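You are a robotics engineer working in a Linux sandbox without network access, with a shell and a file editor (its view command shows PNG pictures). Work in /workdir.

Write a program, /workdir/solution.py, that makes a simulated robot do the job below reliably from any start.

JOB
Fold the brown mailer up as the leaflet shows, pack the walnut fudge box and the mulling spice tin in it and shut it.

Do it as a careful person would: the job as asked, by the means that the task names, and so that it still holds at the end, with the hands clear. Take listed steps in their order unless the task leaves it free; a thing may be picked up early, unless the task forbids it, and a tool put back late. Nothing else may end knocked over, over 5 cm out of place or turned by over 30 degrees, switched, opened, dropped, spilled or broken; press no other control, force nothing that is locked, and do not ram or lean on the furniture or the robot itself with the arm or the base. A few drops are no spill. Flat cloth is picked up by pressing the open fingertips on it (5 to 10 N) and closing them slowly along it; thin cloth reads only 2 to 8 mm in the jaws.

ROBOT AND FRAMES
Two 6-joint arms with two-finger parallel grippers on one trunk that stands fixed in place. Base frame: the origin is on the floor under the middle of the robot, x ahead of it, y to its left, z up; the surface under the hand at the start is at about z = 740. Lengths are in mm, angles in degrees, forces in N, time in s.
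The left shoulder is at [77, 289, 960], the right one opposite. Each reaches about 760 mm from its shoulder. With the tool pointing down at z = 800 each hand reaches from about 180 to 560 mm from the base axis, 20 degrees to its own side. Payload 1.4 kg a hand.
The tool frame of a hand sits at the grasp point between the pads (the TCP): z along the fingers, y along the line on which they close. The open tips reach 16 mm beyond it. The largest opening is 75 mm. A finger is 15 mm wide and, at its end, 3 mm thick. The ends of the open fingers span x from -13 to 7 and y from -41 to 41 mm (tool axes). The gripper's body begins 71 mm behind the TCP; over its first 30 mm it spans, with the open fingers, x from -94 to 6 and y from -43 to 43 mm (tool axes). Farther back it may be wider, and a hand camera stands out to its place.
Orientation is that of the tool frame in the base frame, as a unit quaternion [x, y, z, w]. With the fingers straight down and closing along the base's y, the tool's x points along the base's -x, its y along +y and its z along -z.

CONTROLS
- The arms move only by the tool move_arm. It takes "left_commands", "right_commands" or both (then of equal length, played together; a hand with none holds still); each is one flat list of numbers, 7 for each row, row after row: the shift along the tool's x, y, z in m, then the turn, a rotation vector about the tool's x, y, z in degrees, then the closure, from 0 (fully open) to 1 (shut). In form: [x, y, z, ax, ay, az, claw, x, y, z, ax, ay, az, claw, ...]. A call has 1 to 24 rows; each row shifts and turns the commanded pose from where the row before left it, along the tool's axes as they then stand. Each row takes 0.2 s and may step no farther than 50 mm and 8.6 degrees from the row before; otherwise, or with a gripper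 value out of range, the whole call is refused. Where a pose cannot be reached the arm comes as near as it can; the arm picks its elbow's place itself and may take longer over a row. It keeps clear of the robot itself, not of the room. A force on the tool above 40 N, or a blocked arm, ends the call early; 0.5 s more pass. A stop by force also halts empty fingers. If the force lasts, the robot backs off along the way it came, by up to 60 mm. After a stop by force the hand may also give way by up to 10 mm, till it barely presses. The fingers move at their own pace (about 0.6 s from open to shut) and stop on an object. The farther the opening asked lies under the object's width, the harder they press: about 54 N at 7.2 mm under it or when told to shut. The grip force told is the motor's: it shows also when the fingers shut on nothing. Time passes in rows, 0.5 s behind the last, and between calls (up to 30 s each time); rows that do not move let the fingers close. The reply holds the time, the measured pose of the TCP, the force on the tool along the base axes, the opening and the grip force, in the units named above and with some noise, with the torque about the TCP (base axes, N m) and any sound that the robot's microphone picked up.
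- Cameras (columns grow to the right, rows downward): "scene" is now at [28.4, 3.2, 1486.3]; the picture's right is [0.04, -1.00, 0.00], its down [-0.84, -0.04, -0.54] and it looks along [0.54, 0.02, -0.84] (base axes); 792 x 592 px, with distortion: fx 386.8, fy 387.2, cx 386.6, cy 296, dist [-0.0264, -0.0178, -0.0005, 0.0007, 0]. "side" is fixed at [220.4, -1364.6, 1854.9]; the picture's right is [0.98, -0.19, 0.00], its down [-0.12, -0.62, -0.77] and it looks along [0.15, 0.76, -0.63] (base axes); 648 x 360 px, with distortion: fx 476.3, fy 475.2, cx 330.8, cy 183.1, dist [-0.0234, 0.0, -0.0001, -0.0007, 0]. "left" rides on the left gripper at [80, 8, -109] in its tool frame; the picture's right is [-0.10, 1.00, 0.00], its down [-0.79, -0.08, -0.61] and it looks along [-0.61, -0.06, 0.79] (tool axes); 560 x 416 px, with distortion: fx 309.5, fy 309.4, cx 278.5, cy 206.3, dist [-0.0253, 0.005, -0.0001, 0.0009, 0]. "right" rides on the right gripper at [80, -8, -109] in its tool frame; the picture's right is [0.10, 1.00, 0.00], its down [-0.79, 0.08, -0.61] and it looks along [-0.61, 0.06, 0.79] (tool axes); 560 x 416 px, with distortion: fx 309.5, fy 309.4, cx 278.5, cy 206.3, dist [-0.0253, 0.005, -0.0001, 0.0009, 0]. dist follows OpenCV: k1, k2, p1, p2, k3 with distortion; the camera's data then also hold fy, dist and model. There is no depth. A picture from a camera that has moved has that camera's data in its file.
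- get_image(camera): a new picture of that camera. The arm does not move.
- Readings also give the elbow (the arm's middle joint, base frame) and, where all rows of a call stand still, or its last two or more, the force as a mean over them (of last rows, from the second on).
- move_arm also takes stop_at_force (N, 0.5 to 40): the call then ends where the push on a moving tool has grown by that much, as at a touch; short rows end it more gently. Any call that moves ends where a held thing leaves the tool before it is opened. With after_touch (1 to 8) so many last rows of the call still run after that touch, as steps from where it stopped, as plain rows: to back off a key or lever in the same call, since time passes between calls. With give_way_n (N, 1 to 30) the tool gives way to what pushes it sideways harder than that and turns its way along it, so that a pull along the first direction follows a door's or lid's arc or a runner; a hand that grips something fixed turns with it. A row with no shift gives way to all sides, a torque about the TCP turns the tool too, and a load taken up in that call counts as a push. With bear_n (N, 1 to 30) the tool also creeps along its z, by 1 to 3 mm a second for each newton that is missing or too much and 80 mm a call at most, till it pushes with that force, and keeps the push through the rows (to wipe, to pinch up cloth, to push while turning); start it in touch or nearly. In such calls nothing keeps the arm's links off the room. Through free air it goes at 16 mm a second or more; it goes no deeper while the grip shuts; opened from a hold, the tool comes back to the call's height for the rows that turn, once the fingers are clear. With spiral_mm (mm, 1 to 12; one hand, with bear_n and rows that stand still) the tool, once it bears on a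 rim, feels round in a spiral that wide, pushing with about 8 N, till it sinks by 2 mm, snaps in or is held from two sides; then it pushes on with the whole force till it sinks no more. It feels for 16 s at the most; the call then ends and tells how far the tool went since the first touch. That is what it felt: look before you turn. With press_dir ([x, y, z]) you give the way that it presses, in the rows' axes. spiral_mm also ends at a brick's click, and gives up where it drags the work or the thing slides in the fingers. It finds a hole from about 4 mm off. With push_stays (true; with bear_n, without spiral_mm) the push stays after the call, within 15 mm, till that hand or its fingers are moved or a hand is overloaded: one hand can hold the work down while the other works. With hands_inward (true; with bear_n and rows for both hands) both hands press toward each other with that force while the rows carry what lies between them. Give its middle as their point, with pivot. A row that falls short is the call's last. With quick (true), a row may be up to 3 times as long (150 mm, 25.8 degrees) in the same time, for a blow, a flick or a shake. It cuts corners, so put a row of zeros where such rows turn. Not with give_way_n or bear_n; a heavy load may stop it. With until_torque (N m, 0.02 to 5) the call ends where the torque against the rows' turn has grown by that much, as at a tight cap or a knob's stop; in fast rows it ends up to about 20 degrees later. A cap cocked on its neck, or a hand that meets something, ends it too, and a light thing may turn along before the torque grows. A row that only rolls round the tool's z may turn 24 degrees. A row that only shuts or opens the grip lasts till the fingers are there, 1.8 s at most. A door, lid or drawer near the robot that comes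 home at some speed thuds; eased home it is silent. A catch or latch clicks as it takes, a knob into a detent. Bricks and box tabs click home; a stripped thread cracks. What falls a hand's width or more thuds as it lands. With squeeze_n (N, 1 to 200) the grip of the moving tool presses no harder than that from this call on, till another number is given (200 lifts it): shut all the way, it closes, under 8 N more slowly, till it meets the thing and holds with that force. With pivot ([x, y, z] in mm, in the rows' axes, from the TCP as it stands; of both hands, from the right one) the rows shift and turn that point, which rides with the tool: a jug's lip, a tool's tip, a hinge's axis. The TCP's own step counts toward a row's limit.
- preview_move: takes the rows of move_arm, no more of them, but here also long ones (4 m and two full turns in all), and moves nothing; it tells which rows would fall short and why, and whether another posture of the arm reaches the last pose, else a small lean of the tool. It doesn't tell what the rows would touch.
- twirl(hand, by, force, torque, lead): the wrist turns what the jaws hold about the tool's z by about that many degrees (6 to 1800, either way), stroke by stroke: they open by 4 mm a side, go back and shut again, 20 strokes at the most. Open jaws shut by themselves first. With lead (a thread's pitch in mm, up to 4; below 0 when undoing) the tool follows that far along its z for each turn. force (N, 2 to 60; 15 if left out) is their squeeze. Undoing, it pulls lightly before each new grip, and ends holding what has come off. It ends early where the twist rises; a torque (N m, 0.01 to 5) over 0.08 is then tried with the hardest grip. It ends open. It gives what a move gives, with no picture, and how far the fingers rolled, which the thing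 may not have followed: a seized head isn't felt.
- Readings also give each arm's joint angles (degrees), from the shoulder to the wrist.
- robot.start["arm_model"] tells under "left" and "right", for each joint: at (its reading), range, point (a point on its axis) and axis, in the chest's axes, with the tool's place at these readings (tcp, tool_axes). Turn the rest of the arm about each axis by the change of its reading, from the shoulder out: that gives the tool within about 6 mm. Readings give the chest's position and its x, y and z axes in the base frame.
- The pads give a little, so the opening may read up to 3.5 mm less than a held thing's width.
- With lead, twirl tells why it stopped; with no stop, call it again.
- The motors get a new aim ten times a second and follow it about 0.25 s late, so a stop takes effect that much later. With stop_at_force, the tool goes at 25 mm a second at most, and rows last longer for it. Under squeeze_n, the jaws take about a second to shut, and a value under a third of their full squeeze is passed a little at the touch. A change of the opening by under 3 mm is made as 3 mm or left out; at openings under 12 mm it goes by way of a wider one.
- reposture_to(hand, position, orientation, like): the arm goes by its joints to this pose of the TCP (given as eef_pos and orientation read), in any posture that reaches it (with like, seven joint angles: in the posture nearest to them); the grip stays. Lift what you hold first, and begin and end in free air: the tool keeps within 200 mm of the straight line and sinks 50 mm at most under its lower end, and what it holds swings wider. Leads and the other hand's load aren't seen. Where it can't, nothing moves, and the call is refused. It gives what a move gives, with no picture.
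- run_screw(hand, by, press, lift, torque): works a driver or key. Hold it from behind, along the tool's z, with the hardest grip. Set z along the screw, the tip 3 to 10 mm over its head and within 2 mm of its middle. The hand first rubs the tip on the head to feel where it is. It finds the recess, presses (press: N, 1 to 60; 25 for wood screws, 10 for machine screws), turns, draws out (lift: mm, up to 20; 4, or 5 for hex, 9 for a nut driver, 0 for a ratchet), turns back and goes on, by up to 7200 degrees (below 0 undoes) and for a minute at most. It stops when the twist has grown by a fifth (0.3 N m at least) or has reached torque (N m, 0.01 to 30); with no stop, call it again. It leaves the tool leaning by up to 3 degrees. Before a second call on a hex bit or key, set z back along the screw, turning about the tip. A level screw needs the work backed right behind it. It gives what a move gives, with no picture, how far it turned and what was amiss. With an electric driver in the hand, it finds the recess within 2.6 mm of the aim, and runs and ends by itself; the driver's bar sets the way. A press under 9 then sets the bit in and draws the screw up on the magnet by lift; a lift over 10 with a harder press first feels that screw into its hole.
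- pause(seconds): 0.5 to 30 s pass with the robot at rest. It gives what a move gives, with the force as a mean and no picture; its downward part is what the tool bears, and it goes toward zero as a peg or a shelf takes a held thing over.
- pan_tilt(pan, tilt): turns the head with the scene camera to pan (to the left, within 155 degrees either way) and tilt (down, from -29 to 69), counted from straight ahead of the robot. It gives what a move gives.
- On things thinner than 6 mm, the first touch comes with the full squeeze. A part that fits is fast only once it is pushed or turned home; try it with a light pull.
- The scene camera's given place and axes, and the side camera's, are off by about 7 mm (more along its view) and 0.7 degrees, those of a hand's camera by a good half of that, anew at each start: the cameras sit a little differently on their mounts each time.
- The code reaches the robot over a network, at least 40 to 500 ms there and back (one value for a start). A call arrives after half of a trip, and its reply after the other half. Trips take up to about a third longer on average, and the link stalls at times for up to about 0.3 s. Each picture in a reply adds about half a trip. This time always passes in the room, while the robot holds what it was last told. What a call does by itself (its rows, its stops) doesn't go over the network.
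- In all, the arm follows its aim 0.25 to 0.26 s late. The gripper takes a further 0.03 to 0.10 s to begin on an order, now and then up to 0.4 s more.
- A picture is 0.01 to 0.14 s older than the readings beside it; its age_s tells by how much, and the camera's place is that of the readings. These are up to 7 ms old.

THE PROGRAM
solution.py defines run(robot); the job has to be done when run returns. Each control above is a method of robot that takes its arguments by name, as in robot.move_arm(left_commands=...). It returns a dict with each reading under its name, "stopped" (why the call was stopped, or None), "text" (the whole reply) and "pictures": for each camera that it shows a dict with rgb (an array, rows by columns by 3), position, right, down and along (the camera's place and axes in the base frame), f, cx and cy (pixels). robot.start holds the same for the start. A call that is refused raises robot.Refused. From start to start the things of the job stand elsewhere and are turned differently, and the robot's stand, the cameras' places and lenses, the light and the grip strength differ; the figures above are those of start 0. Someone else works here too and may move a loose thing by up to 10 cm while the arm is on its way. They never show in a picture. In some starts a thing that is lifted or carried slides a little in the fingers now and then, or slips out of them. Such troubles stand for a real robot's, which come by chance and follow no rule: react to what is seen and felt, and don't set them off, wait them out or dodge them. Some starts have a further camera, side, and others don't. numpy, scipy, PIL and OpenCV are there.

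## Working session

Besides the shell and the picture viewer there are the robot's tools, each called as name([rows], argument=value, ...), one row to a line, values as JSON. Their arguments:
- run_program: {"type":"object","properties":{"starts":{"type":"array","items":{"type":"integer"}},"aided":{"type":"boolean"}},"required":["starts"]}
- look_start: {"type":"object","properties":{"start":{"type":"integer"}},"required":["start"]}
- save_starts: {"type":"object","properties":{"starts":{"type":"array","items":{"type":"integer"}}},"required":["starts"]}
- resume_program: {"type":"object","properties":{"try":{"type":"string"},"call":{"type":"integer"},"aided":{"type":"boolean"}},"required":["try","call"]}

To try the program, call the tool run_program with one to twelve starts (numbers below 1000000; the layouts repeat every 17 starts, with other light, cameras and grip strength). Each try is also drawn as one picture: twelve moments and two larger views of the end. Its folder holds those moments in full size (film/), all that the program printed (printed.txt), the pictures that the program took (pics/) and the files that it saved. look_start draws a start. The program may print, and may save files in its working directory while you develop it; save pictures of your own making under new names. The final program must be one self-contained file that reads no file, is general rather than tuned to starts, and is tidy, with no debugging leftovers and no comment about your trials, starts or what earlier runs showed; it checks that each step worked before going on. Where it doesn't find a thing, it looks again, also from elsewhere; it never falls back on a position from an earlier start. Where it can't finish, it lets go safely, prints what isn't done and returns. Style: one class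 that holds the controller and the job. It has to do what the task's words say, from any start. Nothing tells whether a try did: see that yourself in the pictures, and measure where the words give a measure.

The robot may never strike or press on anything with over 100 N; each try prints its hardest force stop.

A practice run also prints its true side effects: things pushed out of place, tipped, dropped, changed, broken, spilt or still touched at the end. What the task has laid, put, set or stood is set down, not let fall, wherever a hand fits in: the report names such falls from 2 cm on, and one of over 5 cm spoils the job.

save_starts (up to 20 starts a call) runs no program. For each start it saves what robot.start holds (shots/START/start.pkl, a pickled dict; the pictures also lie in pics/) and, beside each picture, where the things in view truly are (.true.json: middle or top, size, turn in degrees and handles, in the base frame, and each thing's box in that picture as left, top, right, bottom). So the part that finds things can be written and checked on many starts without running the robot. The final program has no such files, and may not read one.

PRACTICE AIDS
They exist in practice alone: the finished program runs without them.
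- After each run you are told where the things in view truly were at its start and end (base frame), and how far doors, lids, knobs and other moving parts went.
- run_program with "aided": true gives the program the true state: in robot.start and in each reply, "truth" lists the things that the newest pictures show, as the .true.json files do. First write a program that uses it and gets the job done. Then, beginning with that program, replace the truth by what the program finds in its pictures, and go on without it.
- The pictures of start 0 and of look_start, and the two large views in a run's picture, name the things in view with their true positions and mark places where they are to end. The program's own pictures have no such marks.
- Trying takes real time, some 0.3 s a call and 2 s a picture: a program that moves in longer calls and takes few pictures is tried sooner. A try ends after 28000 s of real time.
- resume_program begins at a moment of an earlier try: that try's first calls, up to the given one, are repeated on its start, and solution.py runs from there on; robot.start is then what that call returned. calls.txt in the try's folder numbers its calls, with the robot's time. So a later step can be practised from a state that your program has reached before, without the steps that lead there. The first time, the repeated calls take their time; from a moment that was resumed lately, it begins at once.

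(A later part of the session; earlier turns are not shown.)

```bash
cd /workdir && cat src/5_fold.py src/6_sides.py dev/e29.py dev/e27.py dev/e26.py
```

```text
    # ---------------------------------------------------------------- folding

    def pinch(self, hand, end, roll, width, pin=47, ask=None, lift=-.5, force=22.5, lean=30, v=118):
        """The waypoint with one fingertip pressed down inside a wall's crease, and the other beyond that wall.

        The end is 1 for the back wall and -1 for the front wall; the hand rolls about the pressed tip."""
        tip = np.array([5, -end * (width / 2 + 1.2), 16])
        goal = self.spot(hand, [pin * end, v, CARD + lift], ry(-end * roll) @ rx(-lean) @ rz(-90) @ DOWN, tip)
        lever = goal[:3, :3] @ (tip * [1, hand, 0]) * (1 if roll > -2 else .55)
        return Key(goal, width if ask is None else ask, wrench([0, 0, force], lever))

    def grips(self, hand):
        return self.reply[NAME[hand] + '_grasp_force'] > 3.5

    def lift_wall(self, end):
        """Pinch a wall's edge off the table and roll it up, stroke by stroke, till both hands hold it there."""
        def both(*keys):
            return {hand: [self.pinch(hand, end, *numbers, v=118 if end > 0 else 84, **options)
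                           for *numbers, options in keys] for hand in NAME}

        free, top = dict(force=0), 48 if end > 0 else 40
        self.travel(both((-3, OPEN, dict(free, lift=70)), (-3, OPEN, dict(free, lift=8))))
        self.settle(NAME)
        for _ in range(6):
            self.move(both((-3, OPEN, dict(free, lift=0)), (-4, OPEN, {})), 4)
            closing = [(-4 + k / 3, max(ask, 68), dict(ask=ask)) for k, ask in enumerate((71, 67, 63, 59.5))]
            self.move(both(*closing, (16, 66, 48, dict(ask=53, force=21)), (24, 65, 48, dict(ask=50, force=20))),
                      7, squeeze_n=8)
            self.dbg('up')
            if all(self.grips(hand) and self.opening(hand) > 50 for hand in NAME):
                self.move(both((top, 60, 54, dict(ask=46, force=16, lean=38))), 7, squeeze_n=16)
                self.dbg('top')
                if all(self.grips(hand) and self.opening(hand) > 45 for hand in NAME):
                    return
            self.move(both((16, 62, 52, dict(ask=50, force=10)), (14, OPEN, 50, dict(free, lift=0)),
                           (10, OPEN, 48, dict(free, lift=5)), (-3, OPEN, dict(free, lift=5))), 9, squeeze_n=8)
        raise Stuck('a wall does not come off the table')

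    def raise_wall(self, end):
        """Bend the back or front wall well past upright by its ears, so that it stays standing when let go."""
        def key(hand, roll, width, **options):
            return self.pinch(hand, end, roll, width, **{**dict(pin=52, lean=45, force=14), **options})

        self.lift_wall(end)
        for hand in NAME:
            loose = self.key[hand]._replace(width=OPEN, force=(0, 0, 6))
            self.move({hand: [loose, loose, key(hand, 25, 70, force=0, lift=3), key(hand, 5, 66, force=0, lift=2),
                              key(hand, 2, 62), key(hand, 1, 50), key(hand, 0, 42)]}, 9, squeeze_n=20)
            self.dbg('regrip')
        roll, width = (50, 11) if end > 0 else (45, 8)
        self.move({hand: [key(hand, 8, 28), key(hand, roll, width, lift=-1.5)] for hand in NAME}, 7)
        self.dbg('over')

        def release(hands):
            self.move({hand: [key(hand, 44, 30), key(hand, 42, 50), key(hand, 40, 66, force=0, lift=0),
                              key(hand, 40, 66, force=0, lift=6)] for hand in hands}, 2.5 if LEFT in hands else 6)
            self.dbg('loose')
            self.move({hand: key(hand, 40, 66, force=0, lift=20, v=190) for hand in hands}, 20)

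        if end > 0:
            self.robot.pause(seconds=9)
            release(NAME)
        else:
            release([RIGHT])
            self.crease_front(RIGHT)
            release([LEFT])

    def crease_front(self, hand):
        """Press the bent front wall down as far as its ears allow, so that it stays all but upright."""
        def key(angle, gap=0., force=0.):
            point = np.array([-59, 35, CARD / 2]) + ry(angle) @ [-50, 0, 0]
            touch = self.against(hand, 'front', dict(front=angle), point, rx(-20) @ rz(-90) @ DOWN,
                                 ry(angle) @ [0, 0, -1], gap)
            return touch._replace(force=self.box[:3, :3] @ [-min(force, 6), 0, force])

        self.travel({hand: [Key(raised(self.key[hand].pose, 50), 0), raised(key(110, 5).pose, 50)]})
        self.move({hand: [key(110, 5), key(120, 1), key(130, 0, 3), key(137, 0, 8), key(144, 0, 24)]}, 8)
        self.dbg('press')
        self.robot.pause(seconds=9)
        self.dbg('dwelt')
        self.move({hand: [key(137, 0, 6), key(128, 1), key(118, 4)]}, 4)
        self.move({hand: raised(key(100, 12).pose, 70)}, 20)
        self.dbg('off')

    def clamp_key(self, hand, wall, width=0., back=0., force=0., tilt=np.eye(4)):
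        """The waypoint with the front wall between the jaws, standing at the given angle."""
        axes = ry(wall - 90) @ rx(-35) @ rz(-90) @ DOWN
        point = [-59, 45, CARD / 2] + ry(wall - 90) @ [0, 0, 22 + back]
        return Key(tilt @ self.spot(hand, point, axes), width, (0, 0, force))

    def steady(self, hand, goal=None):
        """Take the front wall in the jaws, and hold the mailer down by it."""
        wall = self.folds['front', 0]
        self.travel({hand: [self.clamp_key(hand, wall, 34, 110), self.clamp_key(hand, wall, 34, 55)]})
        self.move({hand: self.clamp_key(hand, wall, 34)}, 15)
        self.settle([hand])
        self.move({hand: [self.clamp_key(hand, wall, 20, .3), self.clamp_key(hand, wall, 10)]}, squeeze_n=30)
        self.hold([hand], 2, 0)
        if goal is not None:
            start, self.box = self.clamp_key(hand, wall).pose, goal
            self.move({hand: [raised(start, 2), raised(self.clamp_key(hand, wall).pose, 2)]}, 12)
            self.settle([hand])
        self.move({hand: self.clamp_key(hand, wall, force=10)})

    def let_go(self, hand):
        wall = self.folds['front', 0]
        self.move({hand: self.clamp_key(hand, wall)})
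        self.hold([hand], 2, 35)
        clear = self.clamp_key(hand, wall, 35, 70).pose
        self.move({hand: [clear, pose([0, 130 * hand, 30]) @ clear]}, 25)

    def ear_key(self, hand, wall, angle, gap=0., push=0.):
        """The waypoint with the shut fingers against an ear's outside, low down and near its end."""
        end, folds = (1 if wall == 'back' else -1), {wall: self.folds[wall, 0], wall + ' ear': angle}
        frame = panel_frames({(wall, 0): folds[wall], (wall + ' ear', LEFT): angle})[wall + ' ear', LEFT]
        low, high = place(frame, [(end * 59, 134, 0), (end * 119, 134, 0)])
        point = low + (high - low) * max(.2, (20 - low[2]) / (high - low)[2])
        swing = np.interp(angle, [0, 140], [15, 35] if end > 0 else [12, 15])
        axes = rz(swing) @ rx(-52) @ rz(30 - swing if end > 0 else np.interp(angle, [0, 90], [-15, 5])) @ DOWN
        return self.against(hand, wall + ' ear', folds, point, axes, -frame[:3, 2], gap, push * (1 + angle / 75))

    def fold_ear(self, hand, wall):
        """Sweep an ear round well past square, so that it stays in."""
        start = self.ear_key(hand, wall, self.folds.get((wall + ' ear', hand), 0), 10)
        outside = start._replace(pose=self.box @ pose([0, 45 * hand, 25]) @ inverse(self.box) @ start.pose)
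        self.travel({hand: [outside._replace(pose=raised(outside.pose, 60)), outside]})
        self.move({hand: [start] + [self.ear_key(hand, wall, angle, push=1) for angle in range(10, 151, 10)]}, 11)
        self.dbg('ear', [hand])
        self.robot.pause(seconds=2)
        loose = [self.ear_key(hand, wall, angle, (150 - angle) / 10) for angle in range(135, 59, -15)]
        self.move({hand: loose + [self.box @ pose([0, 50 * hand, 45]) @ inverse(self.box) @ loose[-1].pose]}, 18)
        self.folds[wall + ' ear', hand] = 78
        self.dbg('loose', [hand])

    def under_key(self, hand, angle, radius, gap=0., push=0.):
        """The waypoint with the shut fingers against the outside of the side panels, standing straight at the angle."""
        point = np.array([-10, 98.2, CARD / 2]) + rx(angle) @ [0, radius, 0]
        return self.against(hand, 'inner', dict(outer=angle), point, ry(-15) @ rx(-48) @ DOWN, rx(angle) @ [0, 0, -1],
                            gap, push)

    def fork_key(self, hand, u, v, z, lean, pitch, width, force=(0, 0, 0)):
        """The waypoint with the inner fingertip at a point, and the other finger outside the side wall."""
        goal = self.spot(hand, [u, v, z], rx(-lean) @ ry(-pitch) @ DOWN, [3, -width / 2, 16])
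        return Key(goal, width, self.box[:3, :3] @ (np.array(force) * [1, hand, 1]))

    def raise_side(self, hand):
        """Tip the mailer to get the fingers under a side's panels, and stand those upright."""
        axes, held = ry(-15) @ rx(-48) @ DOWN, self.key[-hand]
        edge = self.box @ pose([0, -227 * hand, 0])
        tilt = edge @ pose([0, 0, 1], rx(4.5 * hand)) @ inverse(edge)
        self.travel({hand: [Key(self.spot(hand, [-10, 250, 80], axes), 0), self.spot(hand, [-10, 245, 20], axes)]})
        self.move({-hand: [held.pose, tilt @ held.pose], hand: self.spot(hand, [-10, 240, 11], axes)}, 5)
        self.settle([hand])
        self.dbg('tilt')
        self.move({hand: self.spot(hand, [-10, 210, 9], axes)}, 10)
        self.move({-hand: [held.pose, held]}, 5)
        self.dbg('under')
        stages = (20, 108), (35, 108), (50, 104), (65, 95), (80, 88), (88, 85)
        self.move({hand: [self.under_key(hand, angle, radius, push=1.5) for angle, radius in stages]}, 12)
        self.dbg('side', [hand])

    def bend_side(self, hand):
        """Bend the inner wall over with one finger, while the other keeps the outer wall upright."""
        stages = ((-5, 88, 97, 48, 20, 25), (0, 68.5, 98, 48, 28, 47), (0, 58, 84, 45, 32, 59),
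                  (0, 55, 71, 38, 35, 57), (0, 56, 60, 32, 35, 53))
        self.move({hand: [self.fork_key(hand, *stage) for stage in stages]}, 7, squeeze_n=200)
        self.dbg('bent', [hand])

    def lock_side(self, hand):
        """Roll the inner wall down, squeeze its tabs to their slots, and press them home with the gripper's body."""
        def straddle(z, width, force=0):
            return Key(self.spot(hand, [25, 94.5, z], ry(-48) @ DOWN), width, (0, 0, force))

        stages = (5, 58, 48, 25, 38, 46), (15, 63, 28, 9, 44, 39), (20, 70, 19, 2, 46, 32)
        self.move({hand: [self.fork_key(hand, *stage) for stage in stages]}, 6)
        self.dbg('low', [hand])
        self.move({hand: self.fork_key(hand, 22, 80, 23, 3, 47, 22)}, 3)
        self.dbg('fork', [hand])
        self.move({hand: straddle(27, 14)}, 3)
        self.dbg('risen', [hand])
        self.hold([hand], 5, 0)
        self.dbg('shut', [hand])
        self.hold([hand], 2, 0, squeeze_n=7)
        self.heard = ''
        for z, force in (18, 6), (15.5, 11), (14, 15), (12, 18):
            self.move({hand: straddle(z, 0, force)}, 2)
            self.dbg('pressed', [hand])
            if 'click' in self.heard or self.felt(hand)[2] > 28:
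                break
        self.move({hand: [straddle(16, 16), straddle(22, 28)]}, 3, squeeze_n=200)
        self.seat_top(hand)

    def seat_top(self, hand):
        """Press the top of a locked side wall flat."""
        def key(z, width, force=0):
            return Key(self.spot(hand, [-15, 94, z], ry(-28) @ DOWN), width, (0, 0, force))

        self.move({hand: [key(76, 22), key(74, 4)]}, 12)
        self.settle([hand])
        self.move({hand: [key(68, 4), key(65, 4, 22)]}, 3)
        self.dbg('seated', [hand])
        self.move({hand: [key(70, 4), key(95, 4)]}, 10)
        self.dbg('off', [hand])

    def ear_clamp(self, hand, wall, width=0., back=0., force=0.):
        """The waypoint with a back ear between the jaws, with the back wall at the given angle."""
        axes = ry(48 - min(wall, 90)) @ DOWN
        point = np.array([59, 95, CARD / 2]) + ry(-wall) @ [20, 0, 34] - axes[:, 2] * back
        return Key(self.spot(hand, point, axes, TIP + [2, 0, 0]), width, (0, 0, force))

    def prop_back(self, hand):
        """Take a back ear in the jaws, and hold the back wall upright by it."""
        wall = self.folds['back', 0]
        self.travel({hand: [self.ear_clamp(hand, wall, 35, 90), self.ear_clamp(hand, wall, 35, 50)]})
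        self.move({hand: self.ear_clamp(hand, wall, 35)}, 15)
        self.settle([hand])
        self.hold([hand], 3, 0)
        self.dbg('clamped', [hand])
        self.move({hand: [self.ear_clamp(hand, angle, force=force)
                          for angle, force in zip(np.linspace(wall, 95, 5)[1:], (4, 7, 9, 10))]}, 3)
        self.dbg('propped', [hand])
        self.move({hand: self.ear_clamp(hand, 85, force=3)}, 2)
        self.dbg('eased', [hand])

    def unprop(self, hand):
        self.move({hand: self.ear_clamp(hand, 90)})
        self.hold([hand], 2, 30)
        self.move({hand: raised(self.key[hand].pose, 80)}, 20)
        self.folds['back', 0] = 88
def run(robot):
    j=Dev(robot,STATE)
    try: job(j)
    except Stuck as e: print('STUCK',e); j.dbg('stuck')
    j.dump()
def job(j):
    j.look(); j.box=j.true_box()
    for end in (1,-1):
        j.raise_wall(end); j.park(); j.look(); j.angles('parked'); j.box=j.true_box(); j.mark('w%d'%end)
    j.folds={('front',0):max(70,j.robot.truth.get('front wall',{'now':84})['now'])+3,('back',0):66}
    for h in (LEFT,RIGHT):
        j.steady(-h,pose([400,0,TABLE]) if h==LEFT else None); j.dbg('steady',[-h])
        for wall in ('back','front'): j.fold_ear(h,wall)
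        j.park([h]); j.let_go(-h); j.look(); j.angles('free'); j.box=j.true_box()
    j.mark('ears'); h=RIGHT; j.folds['back',0]=60
    j.steady(-h); j.raise_side(h); j.bend_side(h); j.let_go(-h); j.prop_back(-h); j.mark('propped'); j.lock_side(h); j.unprop(-h); j.park([-h]); j.angles('free'); j.box=j.true_box(); j.mark('side1')
    if 'click' not in j.heard: return
    h=LEFT; j.steady(-h,pose([400,0,TABLE])); j.raise_side(h); j.bend_side(h); j.mark('bent2'); j.lock_side(h); j.let_go(-h); j.park(); j.look(); j.angles('free'); j.box=j.true_box(); j.mark('side2')
def run(robot):
    j=Dev(robot,STATE)
    try: job(j)
    except Stuck as e: print('STUCK',e); j.dbg('stuck')
    j.dump()
def job(j):
    for k in range(2):
        j.true_things(); G={h:pose([360,390*h,TABLE]) for h in NAME if np.linalg.norm(j.things[h][:2,3]-[360,390*h])>30}
        if G: j.carry(G); j.park(); j.look(); j.items('parked')
    goal=pose([np.clip(380,j.box[0,3]-90,j.box[0,3]+75),0,TABLE])
    for k in range(3):
        j.slide(goal); j.park(); j.look(); j.angles('dragged'); j.box=j.true_box(); e=twist_of(inverse(goal)@j.box)
        if np.abs(e[:2]).max()<15 and abs(e[5])<4: break
    j.mark('std'); end=1
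    def both(*keys): return {h:[j.pinch(h,end,*n,**o) for *n,o in keys] for h in NAME}
    free=dict(force=0)
    j.travel(both((-3,OPEN,dict(free,lift=70)),(-3,OPEN,dict(free,lift=8)))); j.settle(NAME); j.dbg('above')
    j.move(both((-3,OPEN,dict(free,lift=0)),(-4,OPEN,{})),4); j.dbg('down')
    j.move(both(*[(-4+k/3,max(a,68),dict(ask=a)) for k,a in enumerate((71,67,63,59.5))]),8,squeeze_n=8); j.dbg('closed')
    j.move(both((5,66,48,dict(ask=55,force=21))),4); j.dbg('5')
    j.move(both((16,66,48,dict(ask=53,force=21))),8); j.dbg('16')
    j.move(both((28,62,53,dict(ask=48,force=14))),8); j.dbg('28')
def run(robot):
    j=Dev(robot)
    try: job(j)
    except Stuck as e: print('STUCK',e); j.dbg('stuck')
    j.dump()
def job(j):
    j.park(); p=j.look(); j.box=j.true_box(); j.true_things()
    cam,w,n=j.sight_blank(p); j.scene_fix=j.box@cam@inverse(p['pose'])
    for h in NAME: j.calibrate(h); print('cal',j.dbg_cal[4])
    j.look(); j.box=j.true_box(); j.true_things(); j.mark('cal')
    j.carry({h:pose([360,390*h,TABLE]) for h in NAME}); j.park(); j.look(); j.items('parked')
    goal=pose([np.clip(380,j.box[0,3]-90,j.box[0,3]+75),0,TABLE])
    for k in range(3):
        j.drag(goal); j.park(); j.look(); j.angles('dragged'); j.box=j.true_box(); e=twist_of(inverse(goal)@j.box)
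        if np.abs(e[:2]).max()<20 and abs(e[5])<5: break
    j.mark('std')
    for end in (1,-1):
        j.raise_wall(end); j.park(); j.look(); j.angles('parked'); j.box=j.true_box(); j.mark('w%d'%end)
    j.folds={('front',0):max(70,j.robot.truth.get('front wall',{'now':84})['now'])+3,('back',0):66}
    for h in (LEFT,RIGHT):
        j.steady(-h,pose([400,0,TABLE]) if h==LEFT else None); j.dbg('steady',[-h])
        for wall in ('back','front'): j.fold_ear(h,wall)
        j.park([h]); j.let_go(-h); j.look(); j.angles('free'); j.box=j.true_box()
    j.mark('ears'); h=RIGHT; j.folds['back',0]=60
    j.steady(-h); j.raise_side(h); j.bend_side(h); j.let_go(-h); j.prop_back(-h); j.mark('propped'); j.lock_side(h); j.unprop(-h); j.park([-h]); j.angles('free'); j.box=j.true_box(); j.mark('side1')
    if 'click' not in j.heard: return
    h=LEFT; j.steady(-h,pose([400,0,TABLE])); j.raise_side(h); j.bend_side(h); j.mark('bent2'); j.lock_side(h); j.let_go(-h); j.park(); j.look(); j.angles('free'); j.box=j.true_box(); j.mark('side2')
```

```bash
cd /workdir && cat dev/fake.py dev/geo.py dev/t12.py dev/sheet.py
```

```text
import sys; sys.path.insert(0,'/workdir/dev')
from job import *
from scipy.spatial import ConvexHull
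def boxpts(x,y,z): return np.array([[a,b,c] for a in x for b in y for c in z],float)
def hand_parts(w):
    parts=[]
    for s in(1,-1):
        sec=[(16,-3,6,2.5),(0,-15,6,5),(-20,-35,6,10),(-35,-50,6,18),(-52,-94,6,28),(-66,-94,6,28)]
        for a,b in zip(sec,sec[1:]):
            parts.append(('f%+d'%s,np.vstack([boxpts([x0,x1],[s*w/2,s*min(w/2+t,max(52,w/2+18))],[z]) for z,x0,x1,t in(a,b)])))
    parts.append(('rail',boxpts([-94,6],[-52,52],[-66,-100])))
    t=np.linspace(0,6.28,10); parts.append(('motor',np.array([[-44+31*np.cos(a),31*np.sin(a),z] for a in t for z in(-100,-190)])))
    parts.append(('wrist',boxpts([-80,-8],[-40,40],[-190,-275])))
    parts.append(('cam',boxpts([69,91],[-19,19],[-98,-122]))); parts.append(('stalk',np.vstack([boxpts([70,80],[-6,6],[-112,-120]),boxpts([-15,-5],[-6,6],[-135,-145])])))
    return parts
_c={}
def hand_cloud(w):
    w=round(w)
    if w not in _c:
        P=[];L=[]
        for n,p in hand_parts(w):
            for tri in ConvexHull(p).simplices:
                a,b,c=p[tri]; k=int(max(np.linalg.norm(b-a),np.linalg.norm(c-a),np.linalg.norm(c-b))/(2.5 if n[0]=='f' else 6))+1
                g=np.array([(i/k,j/k) for i in range(k+1) for j in range(k+1-i)]); q=a+g[:,:1]*(b-a)+g[:,1:]*(c-a); P.append(q); L+=[n]*len(q)
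        P=np.vstack(P); _,i=np.unique(np.round(P/1.5),axis=0,return_index=True); _c[w]=(P[i],np.array(L)[i])
    return _c[w]
def polydist(P,c):
    d=np.full(len(P),1e9); ins=np.ones(len(P),bool); sg=np.sign(np.sum(c[:,0]*np.roll(c[:,1],-1)-c[:,1]*np.roll(c[:,0],-1)))
    for a,b in zip(c,np.roll(c,-1,0)):
        e=b-a; t=np.clip((P-a)@e/(e@e),0,1); d=np.minimum(d,np.linalg.norm(P-a-t[:,None]*e,axis=1)); ins&=sg*(e[0]*(P[:,1]-a[1])-e[1]*(P[:,0]-a[0]))>=0
    return np.where(ins,-d,d)
def clear(B,folds,M,w,lim=8):
    P,L=hand_cloud(w); W=place(M,P); out={}
    def rec(n,d):
        i=d.argmin()
        if d[i]<lim: out[n]=(round(float(d[i]),1),f'{L[i]}@{P[i,2]:.0f}' if L[i][0]=='f' else str(L[i]))
    rec('table',W[:,2]-TABLE); rec('deck',np.maximum(W[:,0]-152,W[:,2]-895)-10)
    for k,Fr in panel_frames(folds).items():
        Q=place(inverse(B@Fr),W); d=polydist(Q[:,:2],panel_corners(*k)); h=np.abs(Q[:,2]-1.5)-1.5
        rec(k[0]+' LR'[k[1]].strip(),np.where((d<0)&(h<0),np.maximum(d,h),np.hypot(np.maximum(d,0),np.maximum(h,0))))
    return out
def handgap(A,wa,Bm,wb):
    from scipy.spatial import cKDTree
    return cKDTree(place(A,hand_cloud(wa)[0][::3])).query(place(Bm,hand_cloud(wb)[0][::3]))[0].min()
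def draw(B,folds,tools,az=200,el=25,size=(420,330),sc=.8,ctr=(20,0,70)):
    a,e=np.radians([az,el]); d=np.array([np.cos(a)*np.cos(e),np.sin(a)*np.cos(e),np.sin(e)]); r=unit(np.cross([0,0,1],d)); u=np.cross(d,r)
    im=np.full((size[1],size[0],3),235,np.uint8); zb=np.full(im.shape[:2],-1e9); faces=[]
    for k,Fr in panel_frames(folds).items():
        c=panel_corners(*k); faces.append((place(Fr,np.c_[c,np.full(len(c),1.5)]),np.array([215,170,110]),1))
    for (M,w),col in zip(tools,([90,110,200],[90,180,110])):
        for n,p in hand_parts(w):
            for t in ConvexHull(p).simplices: faces.append((place(inverse(B)@M,p[t]),np.array(col),0))
    gy,gx=np.mgrid[:size[1],:size[0]]
    for f,col,ed in faces:
        q=np.c_[(f-ctr)@r*sc+size[0]/2,-(f-ctr)@u*sc+size[1]/2]; n=np.cross(f[1]-f[0],f[-1]-f[0]); n/=np.linalg.norm(n)+1e-9
        m=np.zeros(im.shape[:2],np.uint8); cv2.fillPoly(m,[np.round(q).astype(np.int32)],1)
        if ed: cv2.polylines(m,[np.round(q).astype(np.int32)],True,2)
        c=np.linalg.lstsq(np.c_[q,np.ones(len(q))],f@d,rcond=None)[0]; ok=m>0; z=np.full(m.shape,-1e9); z[ok]=np.clip(c[0]*gx[ok]+c[1]*gy[ok]+c[2],(f@d).min(),(f@d).max()); ok&=z>zb
        zb[ok]=z[ok]; im[ok]=col*(.55+.45*abs(n@unit([.3,.5,.8]))); im[ok&(m==2)]=40
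    return im
def sheet(ims,cols,name='/workdir/tmp/a.png'):
    h=max(i.shape[0] for i in ims); w=max(i.shape[1] for i in ims); rows=(len(ims)+cols-1)//cols; o=np.zeros((rows*h,cols*w,3),np.uint8)
    for k,i in enumerate(ims): o[k//cols*h:k//cols*h+i.shape[0],k%cols*w:k%cols*w+i.shape[1]]=i
    cv2.imwrite(name,o[...,::-1])
class Refused(Exception): pass
class Fake:
    Refused=Refused
    def __init__(s,n=9,state=None):
        s.start=pickle.load(open(f'/workdir/shots/{n}/start.pkl','rb')); s.k=MailerJob(s); s.r=dict(s.start); s.t=0
        import json; s.start['truth']=s.truth=json.load(open(f'/workdir/shots/{n}/pics/000_scene.true.json'))['things']
        m=s.truth[0]; s.B=pose([*m['centre'][:2],TABLE],rz(m['yaw']+90)); s.cmd=dict(s.k.command); s.q=dict(s.k.joints); s.w={h:75 for h in NAME}; s.trace=[]
        if state:
            d=pickle.loads(zlib.decompress(base64.b64decode(state))); s.cmd=dict(d['command']); s.q=dict(d['joints']); s.k.error=d['error']; s.B=d['box']; s.w={h:d['key'][h][1] for h in NAME}
            s.truth=list(d['_truth'].values()); s.start={**s.start,**s.reply(),'pictures':s.start['pictures']}
    def reply(s):
        r=dict(time_s=round(s.t,1),stopped=None,text='',truth=s.truth,pictures={})
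        for h,n in NAME.items():
            q=np.zeros(7); q[JOINTS]=s.q[h]
            r.update({n+'_eef_pos':s.cmd[h][:3,3],n+'_orientation':Rotation.from_matrix(s.cmd[h][:3,:3]).as_quat(),n+'_joint angles':q,n+'_width':s.w[h],n+'_ft_force':[0,0,0.],n+"_grasp_force":5,n+'_moment':[0,0,0]})
        return r
    def move_arm(s,left_commands=None,right_commands=None,**kw):
        C={h:np.reshape(c,(-1,7)) for h,c in((1,left_commands),(-1,right_commands)) if c is not None}; n={len(c) for c in C.values()}; assert len(n)==1; n=n.pop(); assert n<=24
        for i in range(n):
            for h,c in C.items():
                x=c[i]
                if np.linalg.norm(x[:3])>.05 or np.linalg.norm(x[3:6])>8.6: raise Refused(f'row too long {x}')
                s.cmd[h]=s.cmd[h]@twist(np.r_[x[:3]*1000,x[3:6]]); s.q[h],e=s.k.solve(h,s.cmd[h],s.q[h]); s.w[h]=max(75*(1-x[6]),55*(47<75*(1-x[6])<49)); assert e<1
            s.t+=.2
        s.t+=.7; return s.reply()
    def pause(s,seconds): return s.reply()
    def get_image(s,camera):
        p=dict(s.start['pictures'][camera]); h={'left':1,'right':-1}.get(camera)
        if h:
            C=s.k.true_pose(h,s.q[h])@s.k.mount[h]; p.update(position=C[:3,3],right=C[:3,0],down=C[:3,1],along=C[:3,2])
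        C=s.k.given_pose(p); im=np.zeros_like(p['rgb']); im[:]=(150,155,135); o=s.k.blank_outline(); o=np.vstack([a+(b-a)*np.linspace(0,1,8)[:,None] for a,b in zip(o,np.roll(o,-1,0))])
        cv2.fillPoly(im,[(s.k.project(p,place(s.B,np.c_[o,o[:,0]*0+3]),C).clip(-3e3,3e3)*16).astype(np.int32)],(205,165,110),cv2.LINE_AA,4)
        if h:
            for n,pt in hand_parts(s.w[h])[:10]: cv2.fillConvexPoly(im,cv2.convexHull((s.k.project(p,pt,s.k.mount[h])*16).astype(np.int32)),(50,50,50),cv2.LINE_AA,4)
        p['rgb']=im; return dict(pictures={camera:p},text='',stopped=None,truth=s.truth)
if __name__=='__main__':
    import runpy,os; os.chdir('/workdir/tmp'); g=runpy.run_path('/workdir/solution.py'); g['run'](Fake(int(sys.argv[1]),g.get('STATE')))
from fake import *
j=MailerJob(Fake(9))
def at(x,y=0,yaw=0): j.box=pose([x,y,TABLE],rz(yaw)); return j.box
def room(hand,M,q=None):
    best=(-99,None)
    for q0 in ([q] if q is not None else [None]):
        q_,r=j.motors_for(hand,M,q0)
        if r>best[0] or best[1] is None: best=(r,q_)
    return best
def F(**k):
    out={}
    for n,a in k.items():
        s=(1,) if n.endswith('L') else (-1,) if n.endswith('R') else (1,-1); n=n.rstrip('LR').replace('_',' ')
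        for x in ((0,) if n in WHOLE else s): out[n,x]=a
    return out
from scipy.optimize import minimize
_s={}
def cloud(w):
    w=round(w)
    if w not in _s:
        P,L=hand_cloud(w); _,i=np.unique(np.round(P/np.where(P[:,2:]>-25,2.,5.)),axis=0,return_index=True); _s[w]=P[i]
    return _s[w]
def dists(folds,M,w,zmax=17,skip=()):
    """least distance of the hand (part behind zmax) to each panel, table, deck"""
    P=cloud(w); P=P[P[:,2]<zmax]; W=place(M,P); out={'table':W[:,2].min()-TABLE,'deck':(np.maximum(W[:,0]-170,W[:,2]-900)-10).min()}
    for k,Fr in panel_frames(folds).items():
        if k[0] in skip: continue
        Q=place(inverse(j.box@Fr),W); h=np.abs(Q[:,2]-1.5)-1.5; c=panel_corners(*k); m=(h<20)&(Q[:,:2]>c.min(0)-20).all(1)&(Q[:,:2]<c.max(0)+20).all(1)
        if m.any():
            d=polydist(Q[m,:2],c); h=h[m]; out[k[0]+' LR'[k[1]].strip()]=np.where((d<0)&(h<0),np.maximum(d,h)-np.minimum(-d,8),np.hypot(np.maximum(d,0),np.maximum(h,0))).min()
    return out
def brief(d,lim=10): return ' '.join(f'{k}={v:.0f}' for k,v in sorted(d.items(),key=lambda t:t[1]) if v<lim)
def cyl(p,a,lo,hi,r):
    x=unit(np.cross(a,[.3,.5,.8])); y=np.cross(a,x); t=np.linspace(0,6.28,20)
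    return np.vstack([p+a*s+k*r*(np.outer(np.cos(t),x)+np.outer(np.sin(t),y)) for s in np.linspace(lo,hi,int((hi-lo)/8)+2) for k in (1,.5)])
def arm_cloud(h,M):
    q,_=j.motors_for(h,M); _,P,A=j.chain(h,q); d=P[3]-P[2]
    return np.vstack([cyl(P[4],A[4]*np.sign((P[4]-P[5])@A[4]),0,60,33),cyl(P[3],A[3],-35,35,33),cyl(P[2],unit(d),0,np.linalg.norm(d),32)])
def arm_dists(folds,h,M):
    W=arm_cloud(h,M); out={'table':W[:,2].min()-TABLE}
    for k,Fr in panel_frames(folds).items():
        Q=place(inverse(j.box@Fr),W); hh=np.abs(Q[:,2]-1.5)-1.5; d=polydist(Q[:,:2],panel_corners(*k)); m=d<0
        sg=Q[m,2]-1.5
        out['A'+k[0]+' LR'[k[1]].strip()]=-min(sg.max(),-sg.min()) if m.any() and sg.max()>0>sg.min() and np.abs(sg).min()<4 else np.hypot(np.maximum(d,0),np.maximum(hh,0)).min()
    return out
from geo import *
np.set_printoptions(precision=0,suppress=True)
at(398,0); base=dict(back=90,front=89,outer=90,top=90,inner=90,front_ear=90,back_ear=90)
def rep(tag,h,k,folds,other=None,skip=('front ear','back ear','floor','inner')):
    q,r=j.motors_for(h,k.pose); t=place(inverse(j.box)@k.pose,TIP)
    print(tag,'tip',t,'room %.0f'%r,q,brief(dists(F(**{**base,**folds}),k.pose,k.width,zmax=8,skip=skip),8),brief(arm_dists(F(**{**base,**folds}),h,k.pose),25),'' if other is None else 'gap %.0f'%handgap(k.pose,k.width,other.pose,other.width))
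H=j.clamp_key; j.folds={('front',0):89}
for a in (-10,20,50,90,120,140,160): rep('wing %d'%a,1,j.wing_key(1,a),dict(wingL=a),j.clamp_key(-1,89))
T=j.top_key(-1)
for lid in (0,30,60,88): rep('top %d'%lid,-1,T,dict(wing=90,lid=lid))
for l,t in ((0,0),(20,0),(50,0),(88,0),(88,28),(83,67),(75,85),(55,102),(55,109),(69,104)): rep('tuck %d %d'%(l,t),1,j.tuck_key(1,l,t),dict(wing=90,lid=l,tuck=t),T)

for h,ht,half in ((1,3,26),(-1,23,25)):
  for lean in (0,-12,-24):
    axes=ry(lean)@DOWN; g=j.box@pose([7-half,0,ht],ry(-13))@pose([half,0,0],rz(-90*h))@pose([0,0,6]-axes@TIP,axes)
    rep('pack %d %d'%(h,lean),h,Key(g,2*half+9),{})
rep('seat',1,Key(j.spot(1,[-15,94,66],ry(-28)@DOWN),4),{})
for tl,u in ((13,7),(13,10),(15,12),(17,14),(11,6)):
  for h,ht,half in ((1,3,26),(-1,23,25)):
    axes=ry(-4)@DOWN; g=j.box@pose([u-half,0,ht],ry(-tl))@pose([half,0,0],rz(-90*h))@pose([0,0,7]-axes@TIP,axes)
    rep('PK %d %d %d'%(tl,u,h),h,Key(g,2*half+7),{})
import sys,glob,cv2,numpy as np
d=sys.argv[1]; fs=sorted(glob.glob(f'/workdir/runs/{d}*/pics/*.png')); sel=[fs[int(i)] for i in sys.argv[3:]] or fs; cols=int(sys.argv[2])
ims=[]
for f in sel:
    im=cv2.imread(f)
    if 'scene' in f: im=cv2.resize(im[130:130+277,210:210+373],(560,416),interpolation=cv2.INTER_CUBIC)
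    im=cv2.resize(im,(560,416)); im=(255*(im/255.)**.8).astype(np.uint8); cv2.putText(im,f.split('/')[-1][:-4],(5,15),0,.5,(0,255,255),1); ims.append(im)
while len(ims)%cols: ims.append(ims[0]*0)
cv2.imwrite('/workdir/tmp/a.png',np.vstack([np.hstack(ims[i:i+cols]) for i in range(0,len(ims),cols)]))
```

```bash
cd /workdir && ls runs/056_start4 runs/056_start4/pics && tail -60 runs/056_start4/printed.txt && python3 dev/sheet.py 056 3
```

```text
runs/056_start4:
calls.txt
film
film.png
pics
pics.pkl
printed.txt
solution.py
state_packed.txt
state_tucked.txt
state_wings.txt

runs/056_start4/pics:
286_scene.json
286_scene.png
293_scene.json
293_scene.png
309_scene.json
309_scene.png
325_scene.json
325_scene.png
342_scene.json
342_scene.png
358_scene.json
358_scene.png
383_scene.json
383_scene.png
385_scene.json
385_scene.png
244 seated box [395.0, -1.0, 741.0] -90.0 0 bw=91 fw=89 liw=92 llw=-10 low=90 lwt=87 riw=99 rlw=-10 row=90 rwt=80
     r [-19.4,-94.3,64.2] F[-2,0,25] w5 g0
245 off box [395.0, -1.0, 741.0] -90.0 0 bw=91 fw=89 liw=92 llw=-10 low=90 lwt=87 riw=99 rlw=-10 row=90 rwt=80
     r [-19.4,-94.3,90.9] F[-1,0,-1] w5 g0
247 seated (bw~[89, 89]) box [395.0, -1.0, 741.0] -90.0 0 liw=92 llw=-10 low=90 lwt=87 riw=99 rlw=-10 row=90 rwt=80
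258 set box [395.0, -1.0, 741.0] -90.0 0 bw=91 fw=89 liw=92 llw=-10 low=90 lwt=87 riw=99 rlw=-10 row=90 rwt=80
     l [34.9,5.7,21.9]/[-16.5,5.6,8.1] F[-2,2,-1] w51 g7
259 open box [395.0, -1.0, 741.0] -90.0 0 bw=91 fw=89 liw=92 llw=-10 low=90 lwt=87 riw=99 rlw=-9 row=90 rwt=80
     l [40.1,5.9,22.6]/[-19.1,5.7,6.4] F[0,-2,0] w59 g0
fudge [([404.0, -5.0, 753.0], -90.0, 0), ([365.0, -389.0, 749.0], 0.0, 0)]
273 set box [395.0, -1.0, 741.0] -90.0 0 bw=91 fw=89 liw=92 llw=-10 low=90 lwt=87 riw=99 rlw=-9 row=90 rwt=80
     r [-16.4,-7.2,28.5]/[34.0,-7.3,42.0] F[-1,0,0] w50 g10
274 open box [395.0, -1.0, 741.0] -90.0 0 bw=91 fw=89 liw=92 llw=-10 low=90 lwt=87 riw=99 rlw=-9 row=90 rwt=80
     r [-19.9,-6.6,26.8]/[37.1,-6.7,42.1] F[-1,-2,0] w57 g0
both [([404.0, -5.0, 753.0], -90.0, 0), ([403.0, -3.0, 772.0], 90.0, 0)]
277  (bw~[89, 89]) box [395.0, -1.0, 741.0] -90.0 0 liw=92 llw=-10 low=90 lwt=87 riw=99 rlw=-9 row=90 rwt=80
== packed: call 278 t=624.3 cpu=1
286 wing box [394.0, -1.0, 741.0] -90.0 0 bw=88 fw=89 liw=92 llw=161 low=90 lwt=87 lid=-5 riw=99 rlw=-9 row=90 rwt=80
     l [44.7,44.7,119.8] F[-2,2,0] w0 g36
287 dwelt box [394.0, -1.0, 741.0] -90.0 0 bw=88 fw=89 liw=92 llw=161 low=90 lwt=87 lid=-5 riw=99 rlw=-9 row=90 rwt=80
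     l [44.7,44.7,119.8] F[-2,2,0] w0 g36
288 loose box [394.0, -1.0, 741.0] -90.0 0 bw=89 fw=89 liw=92 llw=94 low=90 lwt=87 lid=-2 riw=99 rlw=-9 row=90 rwt=80
     l [20.1,173.5,133.9] F[-2,0,0] w0 g36
293 free box [394.0, -1.0, 741.0] -90.0 0 bw=89 fw=89 liw=92 llw=94 low=90 lwt=87 lid=-1 riw=99 rlw=-9 row=90 rwt=80
301 wing box [394.0, -1.0, 741.0] -90.0 0 bw=88 fw=89 liw=92 llw=94 low=90 lwt=87 lid=-5 riw=99 rlw=163 row=90 rwt=80
     r [44.1,-44.4,119.9] F[-2,-1,1] w0 g4
302 dwelt box [394.0, -1.0, 741.0] -90.0 0 bw=88 fw=89 liw=92 llw=94 low=90 lwt=87 lid=-5 riw=99 rlw=163 row=90 rwt=80
     r [44.1,-44.4,119.9] F[-2,-1,1] w0 g4
303 loose box [394.0, -1.0, 741.0] -90.0 0 bw=89 fw=89 liw=92 llw=94 low=90 lwt=87 lid=-2 riw=99 rlw=96 row=90 rwt=80
     r [18.1,-173.7,132.9] F[2,-1,-1] w0 g4
308 free box [394.0, -1.0, 741.0] -90.0 0 bw=89 fw=90 liw=92 llw=94 low=90 lwt=87 lid=-1 riw=99 rlw=96 row=90 rwt=80
== wings: call 310 t=708.8 cpu=2
313 top box [394.0, -1.0, 741.0] -90.0 0 bw=89 fw=90 liw=92 llw=94 low=90 lwt=87 lid=-1 riw=99 rlw=96 row=90 rwt=80
     r [-11.0,-96.1,65.8] F[-1,-2,21] w7 g0
315 lid50 box [394.0, -1.0, 741.0] -90.0 0 bw=91 fw=90 liw=92 llw=94 low=90 lwt=87 lid=47 riw=99 rlw=96 row=90 rwt=80 tf=3
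     l [-50.2,-31.2,161.3] F[3,-1,2] w0 g19 r [-11.1,-96.0,65.9] F[-1,-4,21] w7 g0
316 lid88 box [394.0, -1.0, 741.0] -90.0 0 bw=91 fw=90 liw=92 llw=94 low=90 lwt=87 lid=86 riw=99 rlw=96 row=90 rwt=80 tf=3
     l [-88.4,-30.4,73.3] F[1,0,2] w0 g18 r [-11.1,-96.0,65.9] F[0,-3,20] w7 g0
317 over box [394.0, -1.0, 741.0] -90.0 0 bw=91 fw=91 liw=92 llw=94 low=90 lwt=87 lid=87 riw=99 rlw=96 row=90 rwt=80 tf=45
     l [-78.8,-27.4,49.2] F[-8,3,11] w0 g19 r [-10.9,-96.0,65.9] F[0,-4,18] w7 g0
318 up box [405.0, -1.0, 741.0] -92.0 0 bw=90 fw=91 liw=92 llw=94 low=90 lwt=87 lid=72 riw=99 rlw=96 row=90 rwt=80 tf=20
     l [-48.6,-32.2,102.6] F[-1,1,0] w0 g18 r [-10.6,-94.1,66.7]/[-10.3,-102.8,60.4] F[-3,-1,13] w8 g4
320 in box [405.0, -1.0, 741.0] -92.0 0 bw=91 fw=91 liw=92 llw=94 low=90 lwt=87 lid=73 riw=99 rlw=96 row=90 rwt=80 tf=20
     l [-50.9,-32.7,98.9] F[0,1,2] w0 g19 r [-10.6,-94.0,66.7]/[-10.2,-102.7,60.4] F[-2,0,13] w8 g4
321 down box [405.0, -1.0, 741.0] -92.0 0 bw=91 fw=91 liw=92 llw=94 low=90 lwt=87 lid=85 riw=99 rlw=96 row=90 rwt=80 tf=20
     l [-57.5,-33.5,73.4] F[-2,0,2] w0 g20 r [-10.5,-94.0,66.7]/[-10.1,-102.7,60.4] F[-3,0,13] w8 g4
322 loose box [405.0, -1.0, 741.0] -92.0 0 bw=91 fw=91 liw=92 llw=94 low=90 lwt=87 lid=81 riw=99 rlw=96 row=90 rwt=80 tf=20
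     l [-97.8,-34.3,72.6] F[2,-2,0] w0 g19 r [-11.2,-93.2,66.8]/[-10.8,-101.8,60.4] F[3,-2,14] w8 g4
== tucked: call 323 t=739.6 cpu=3
325 shut box [405.0, -1.0, 741.0] -92.0 0 bw=91 fw=91 liw=92 llw=94 low=90 lwt=87 lid=88 riw=99 rlw=96 row=90 rwt=80 tf=18
     l [-61.2,12.3,67.3] F[0,3,25] w0 g19 r [-11.1,-93.3,66.7]/[-10.7,-101.9,60.3] F[2,-1,12] w8 g4
328 dwelt box [405.0, -1.0, 741.0] -92.0 0 bw=91 fw=91 liw=92 llw=94 low=90 lwt=87 lid=88 riw=99 rlw=96 row=90 rwt=80 tf=17
     l [-61.3,12.2,67.3] F[-1,3,24] w0 g19
332 end (bw~[129, 129]) box [405.0, -1.0, 741.0] -92.0 0 llw=94 low=90 lwt=87 riw=99 rlw=96 row=90 rwt=80 tf=17
334 end (bw~[129, 129]) box [405.0, -1.0, 741.0] -92.0 0 llw=94 low=90 lwt=87 riw=99 rlw=96 row=90 rwt=80 tf=17
```

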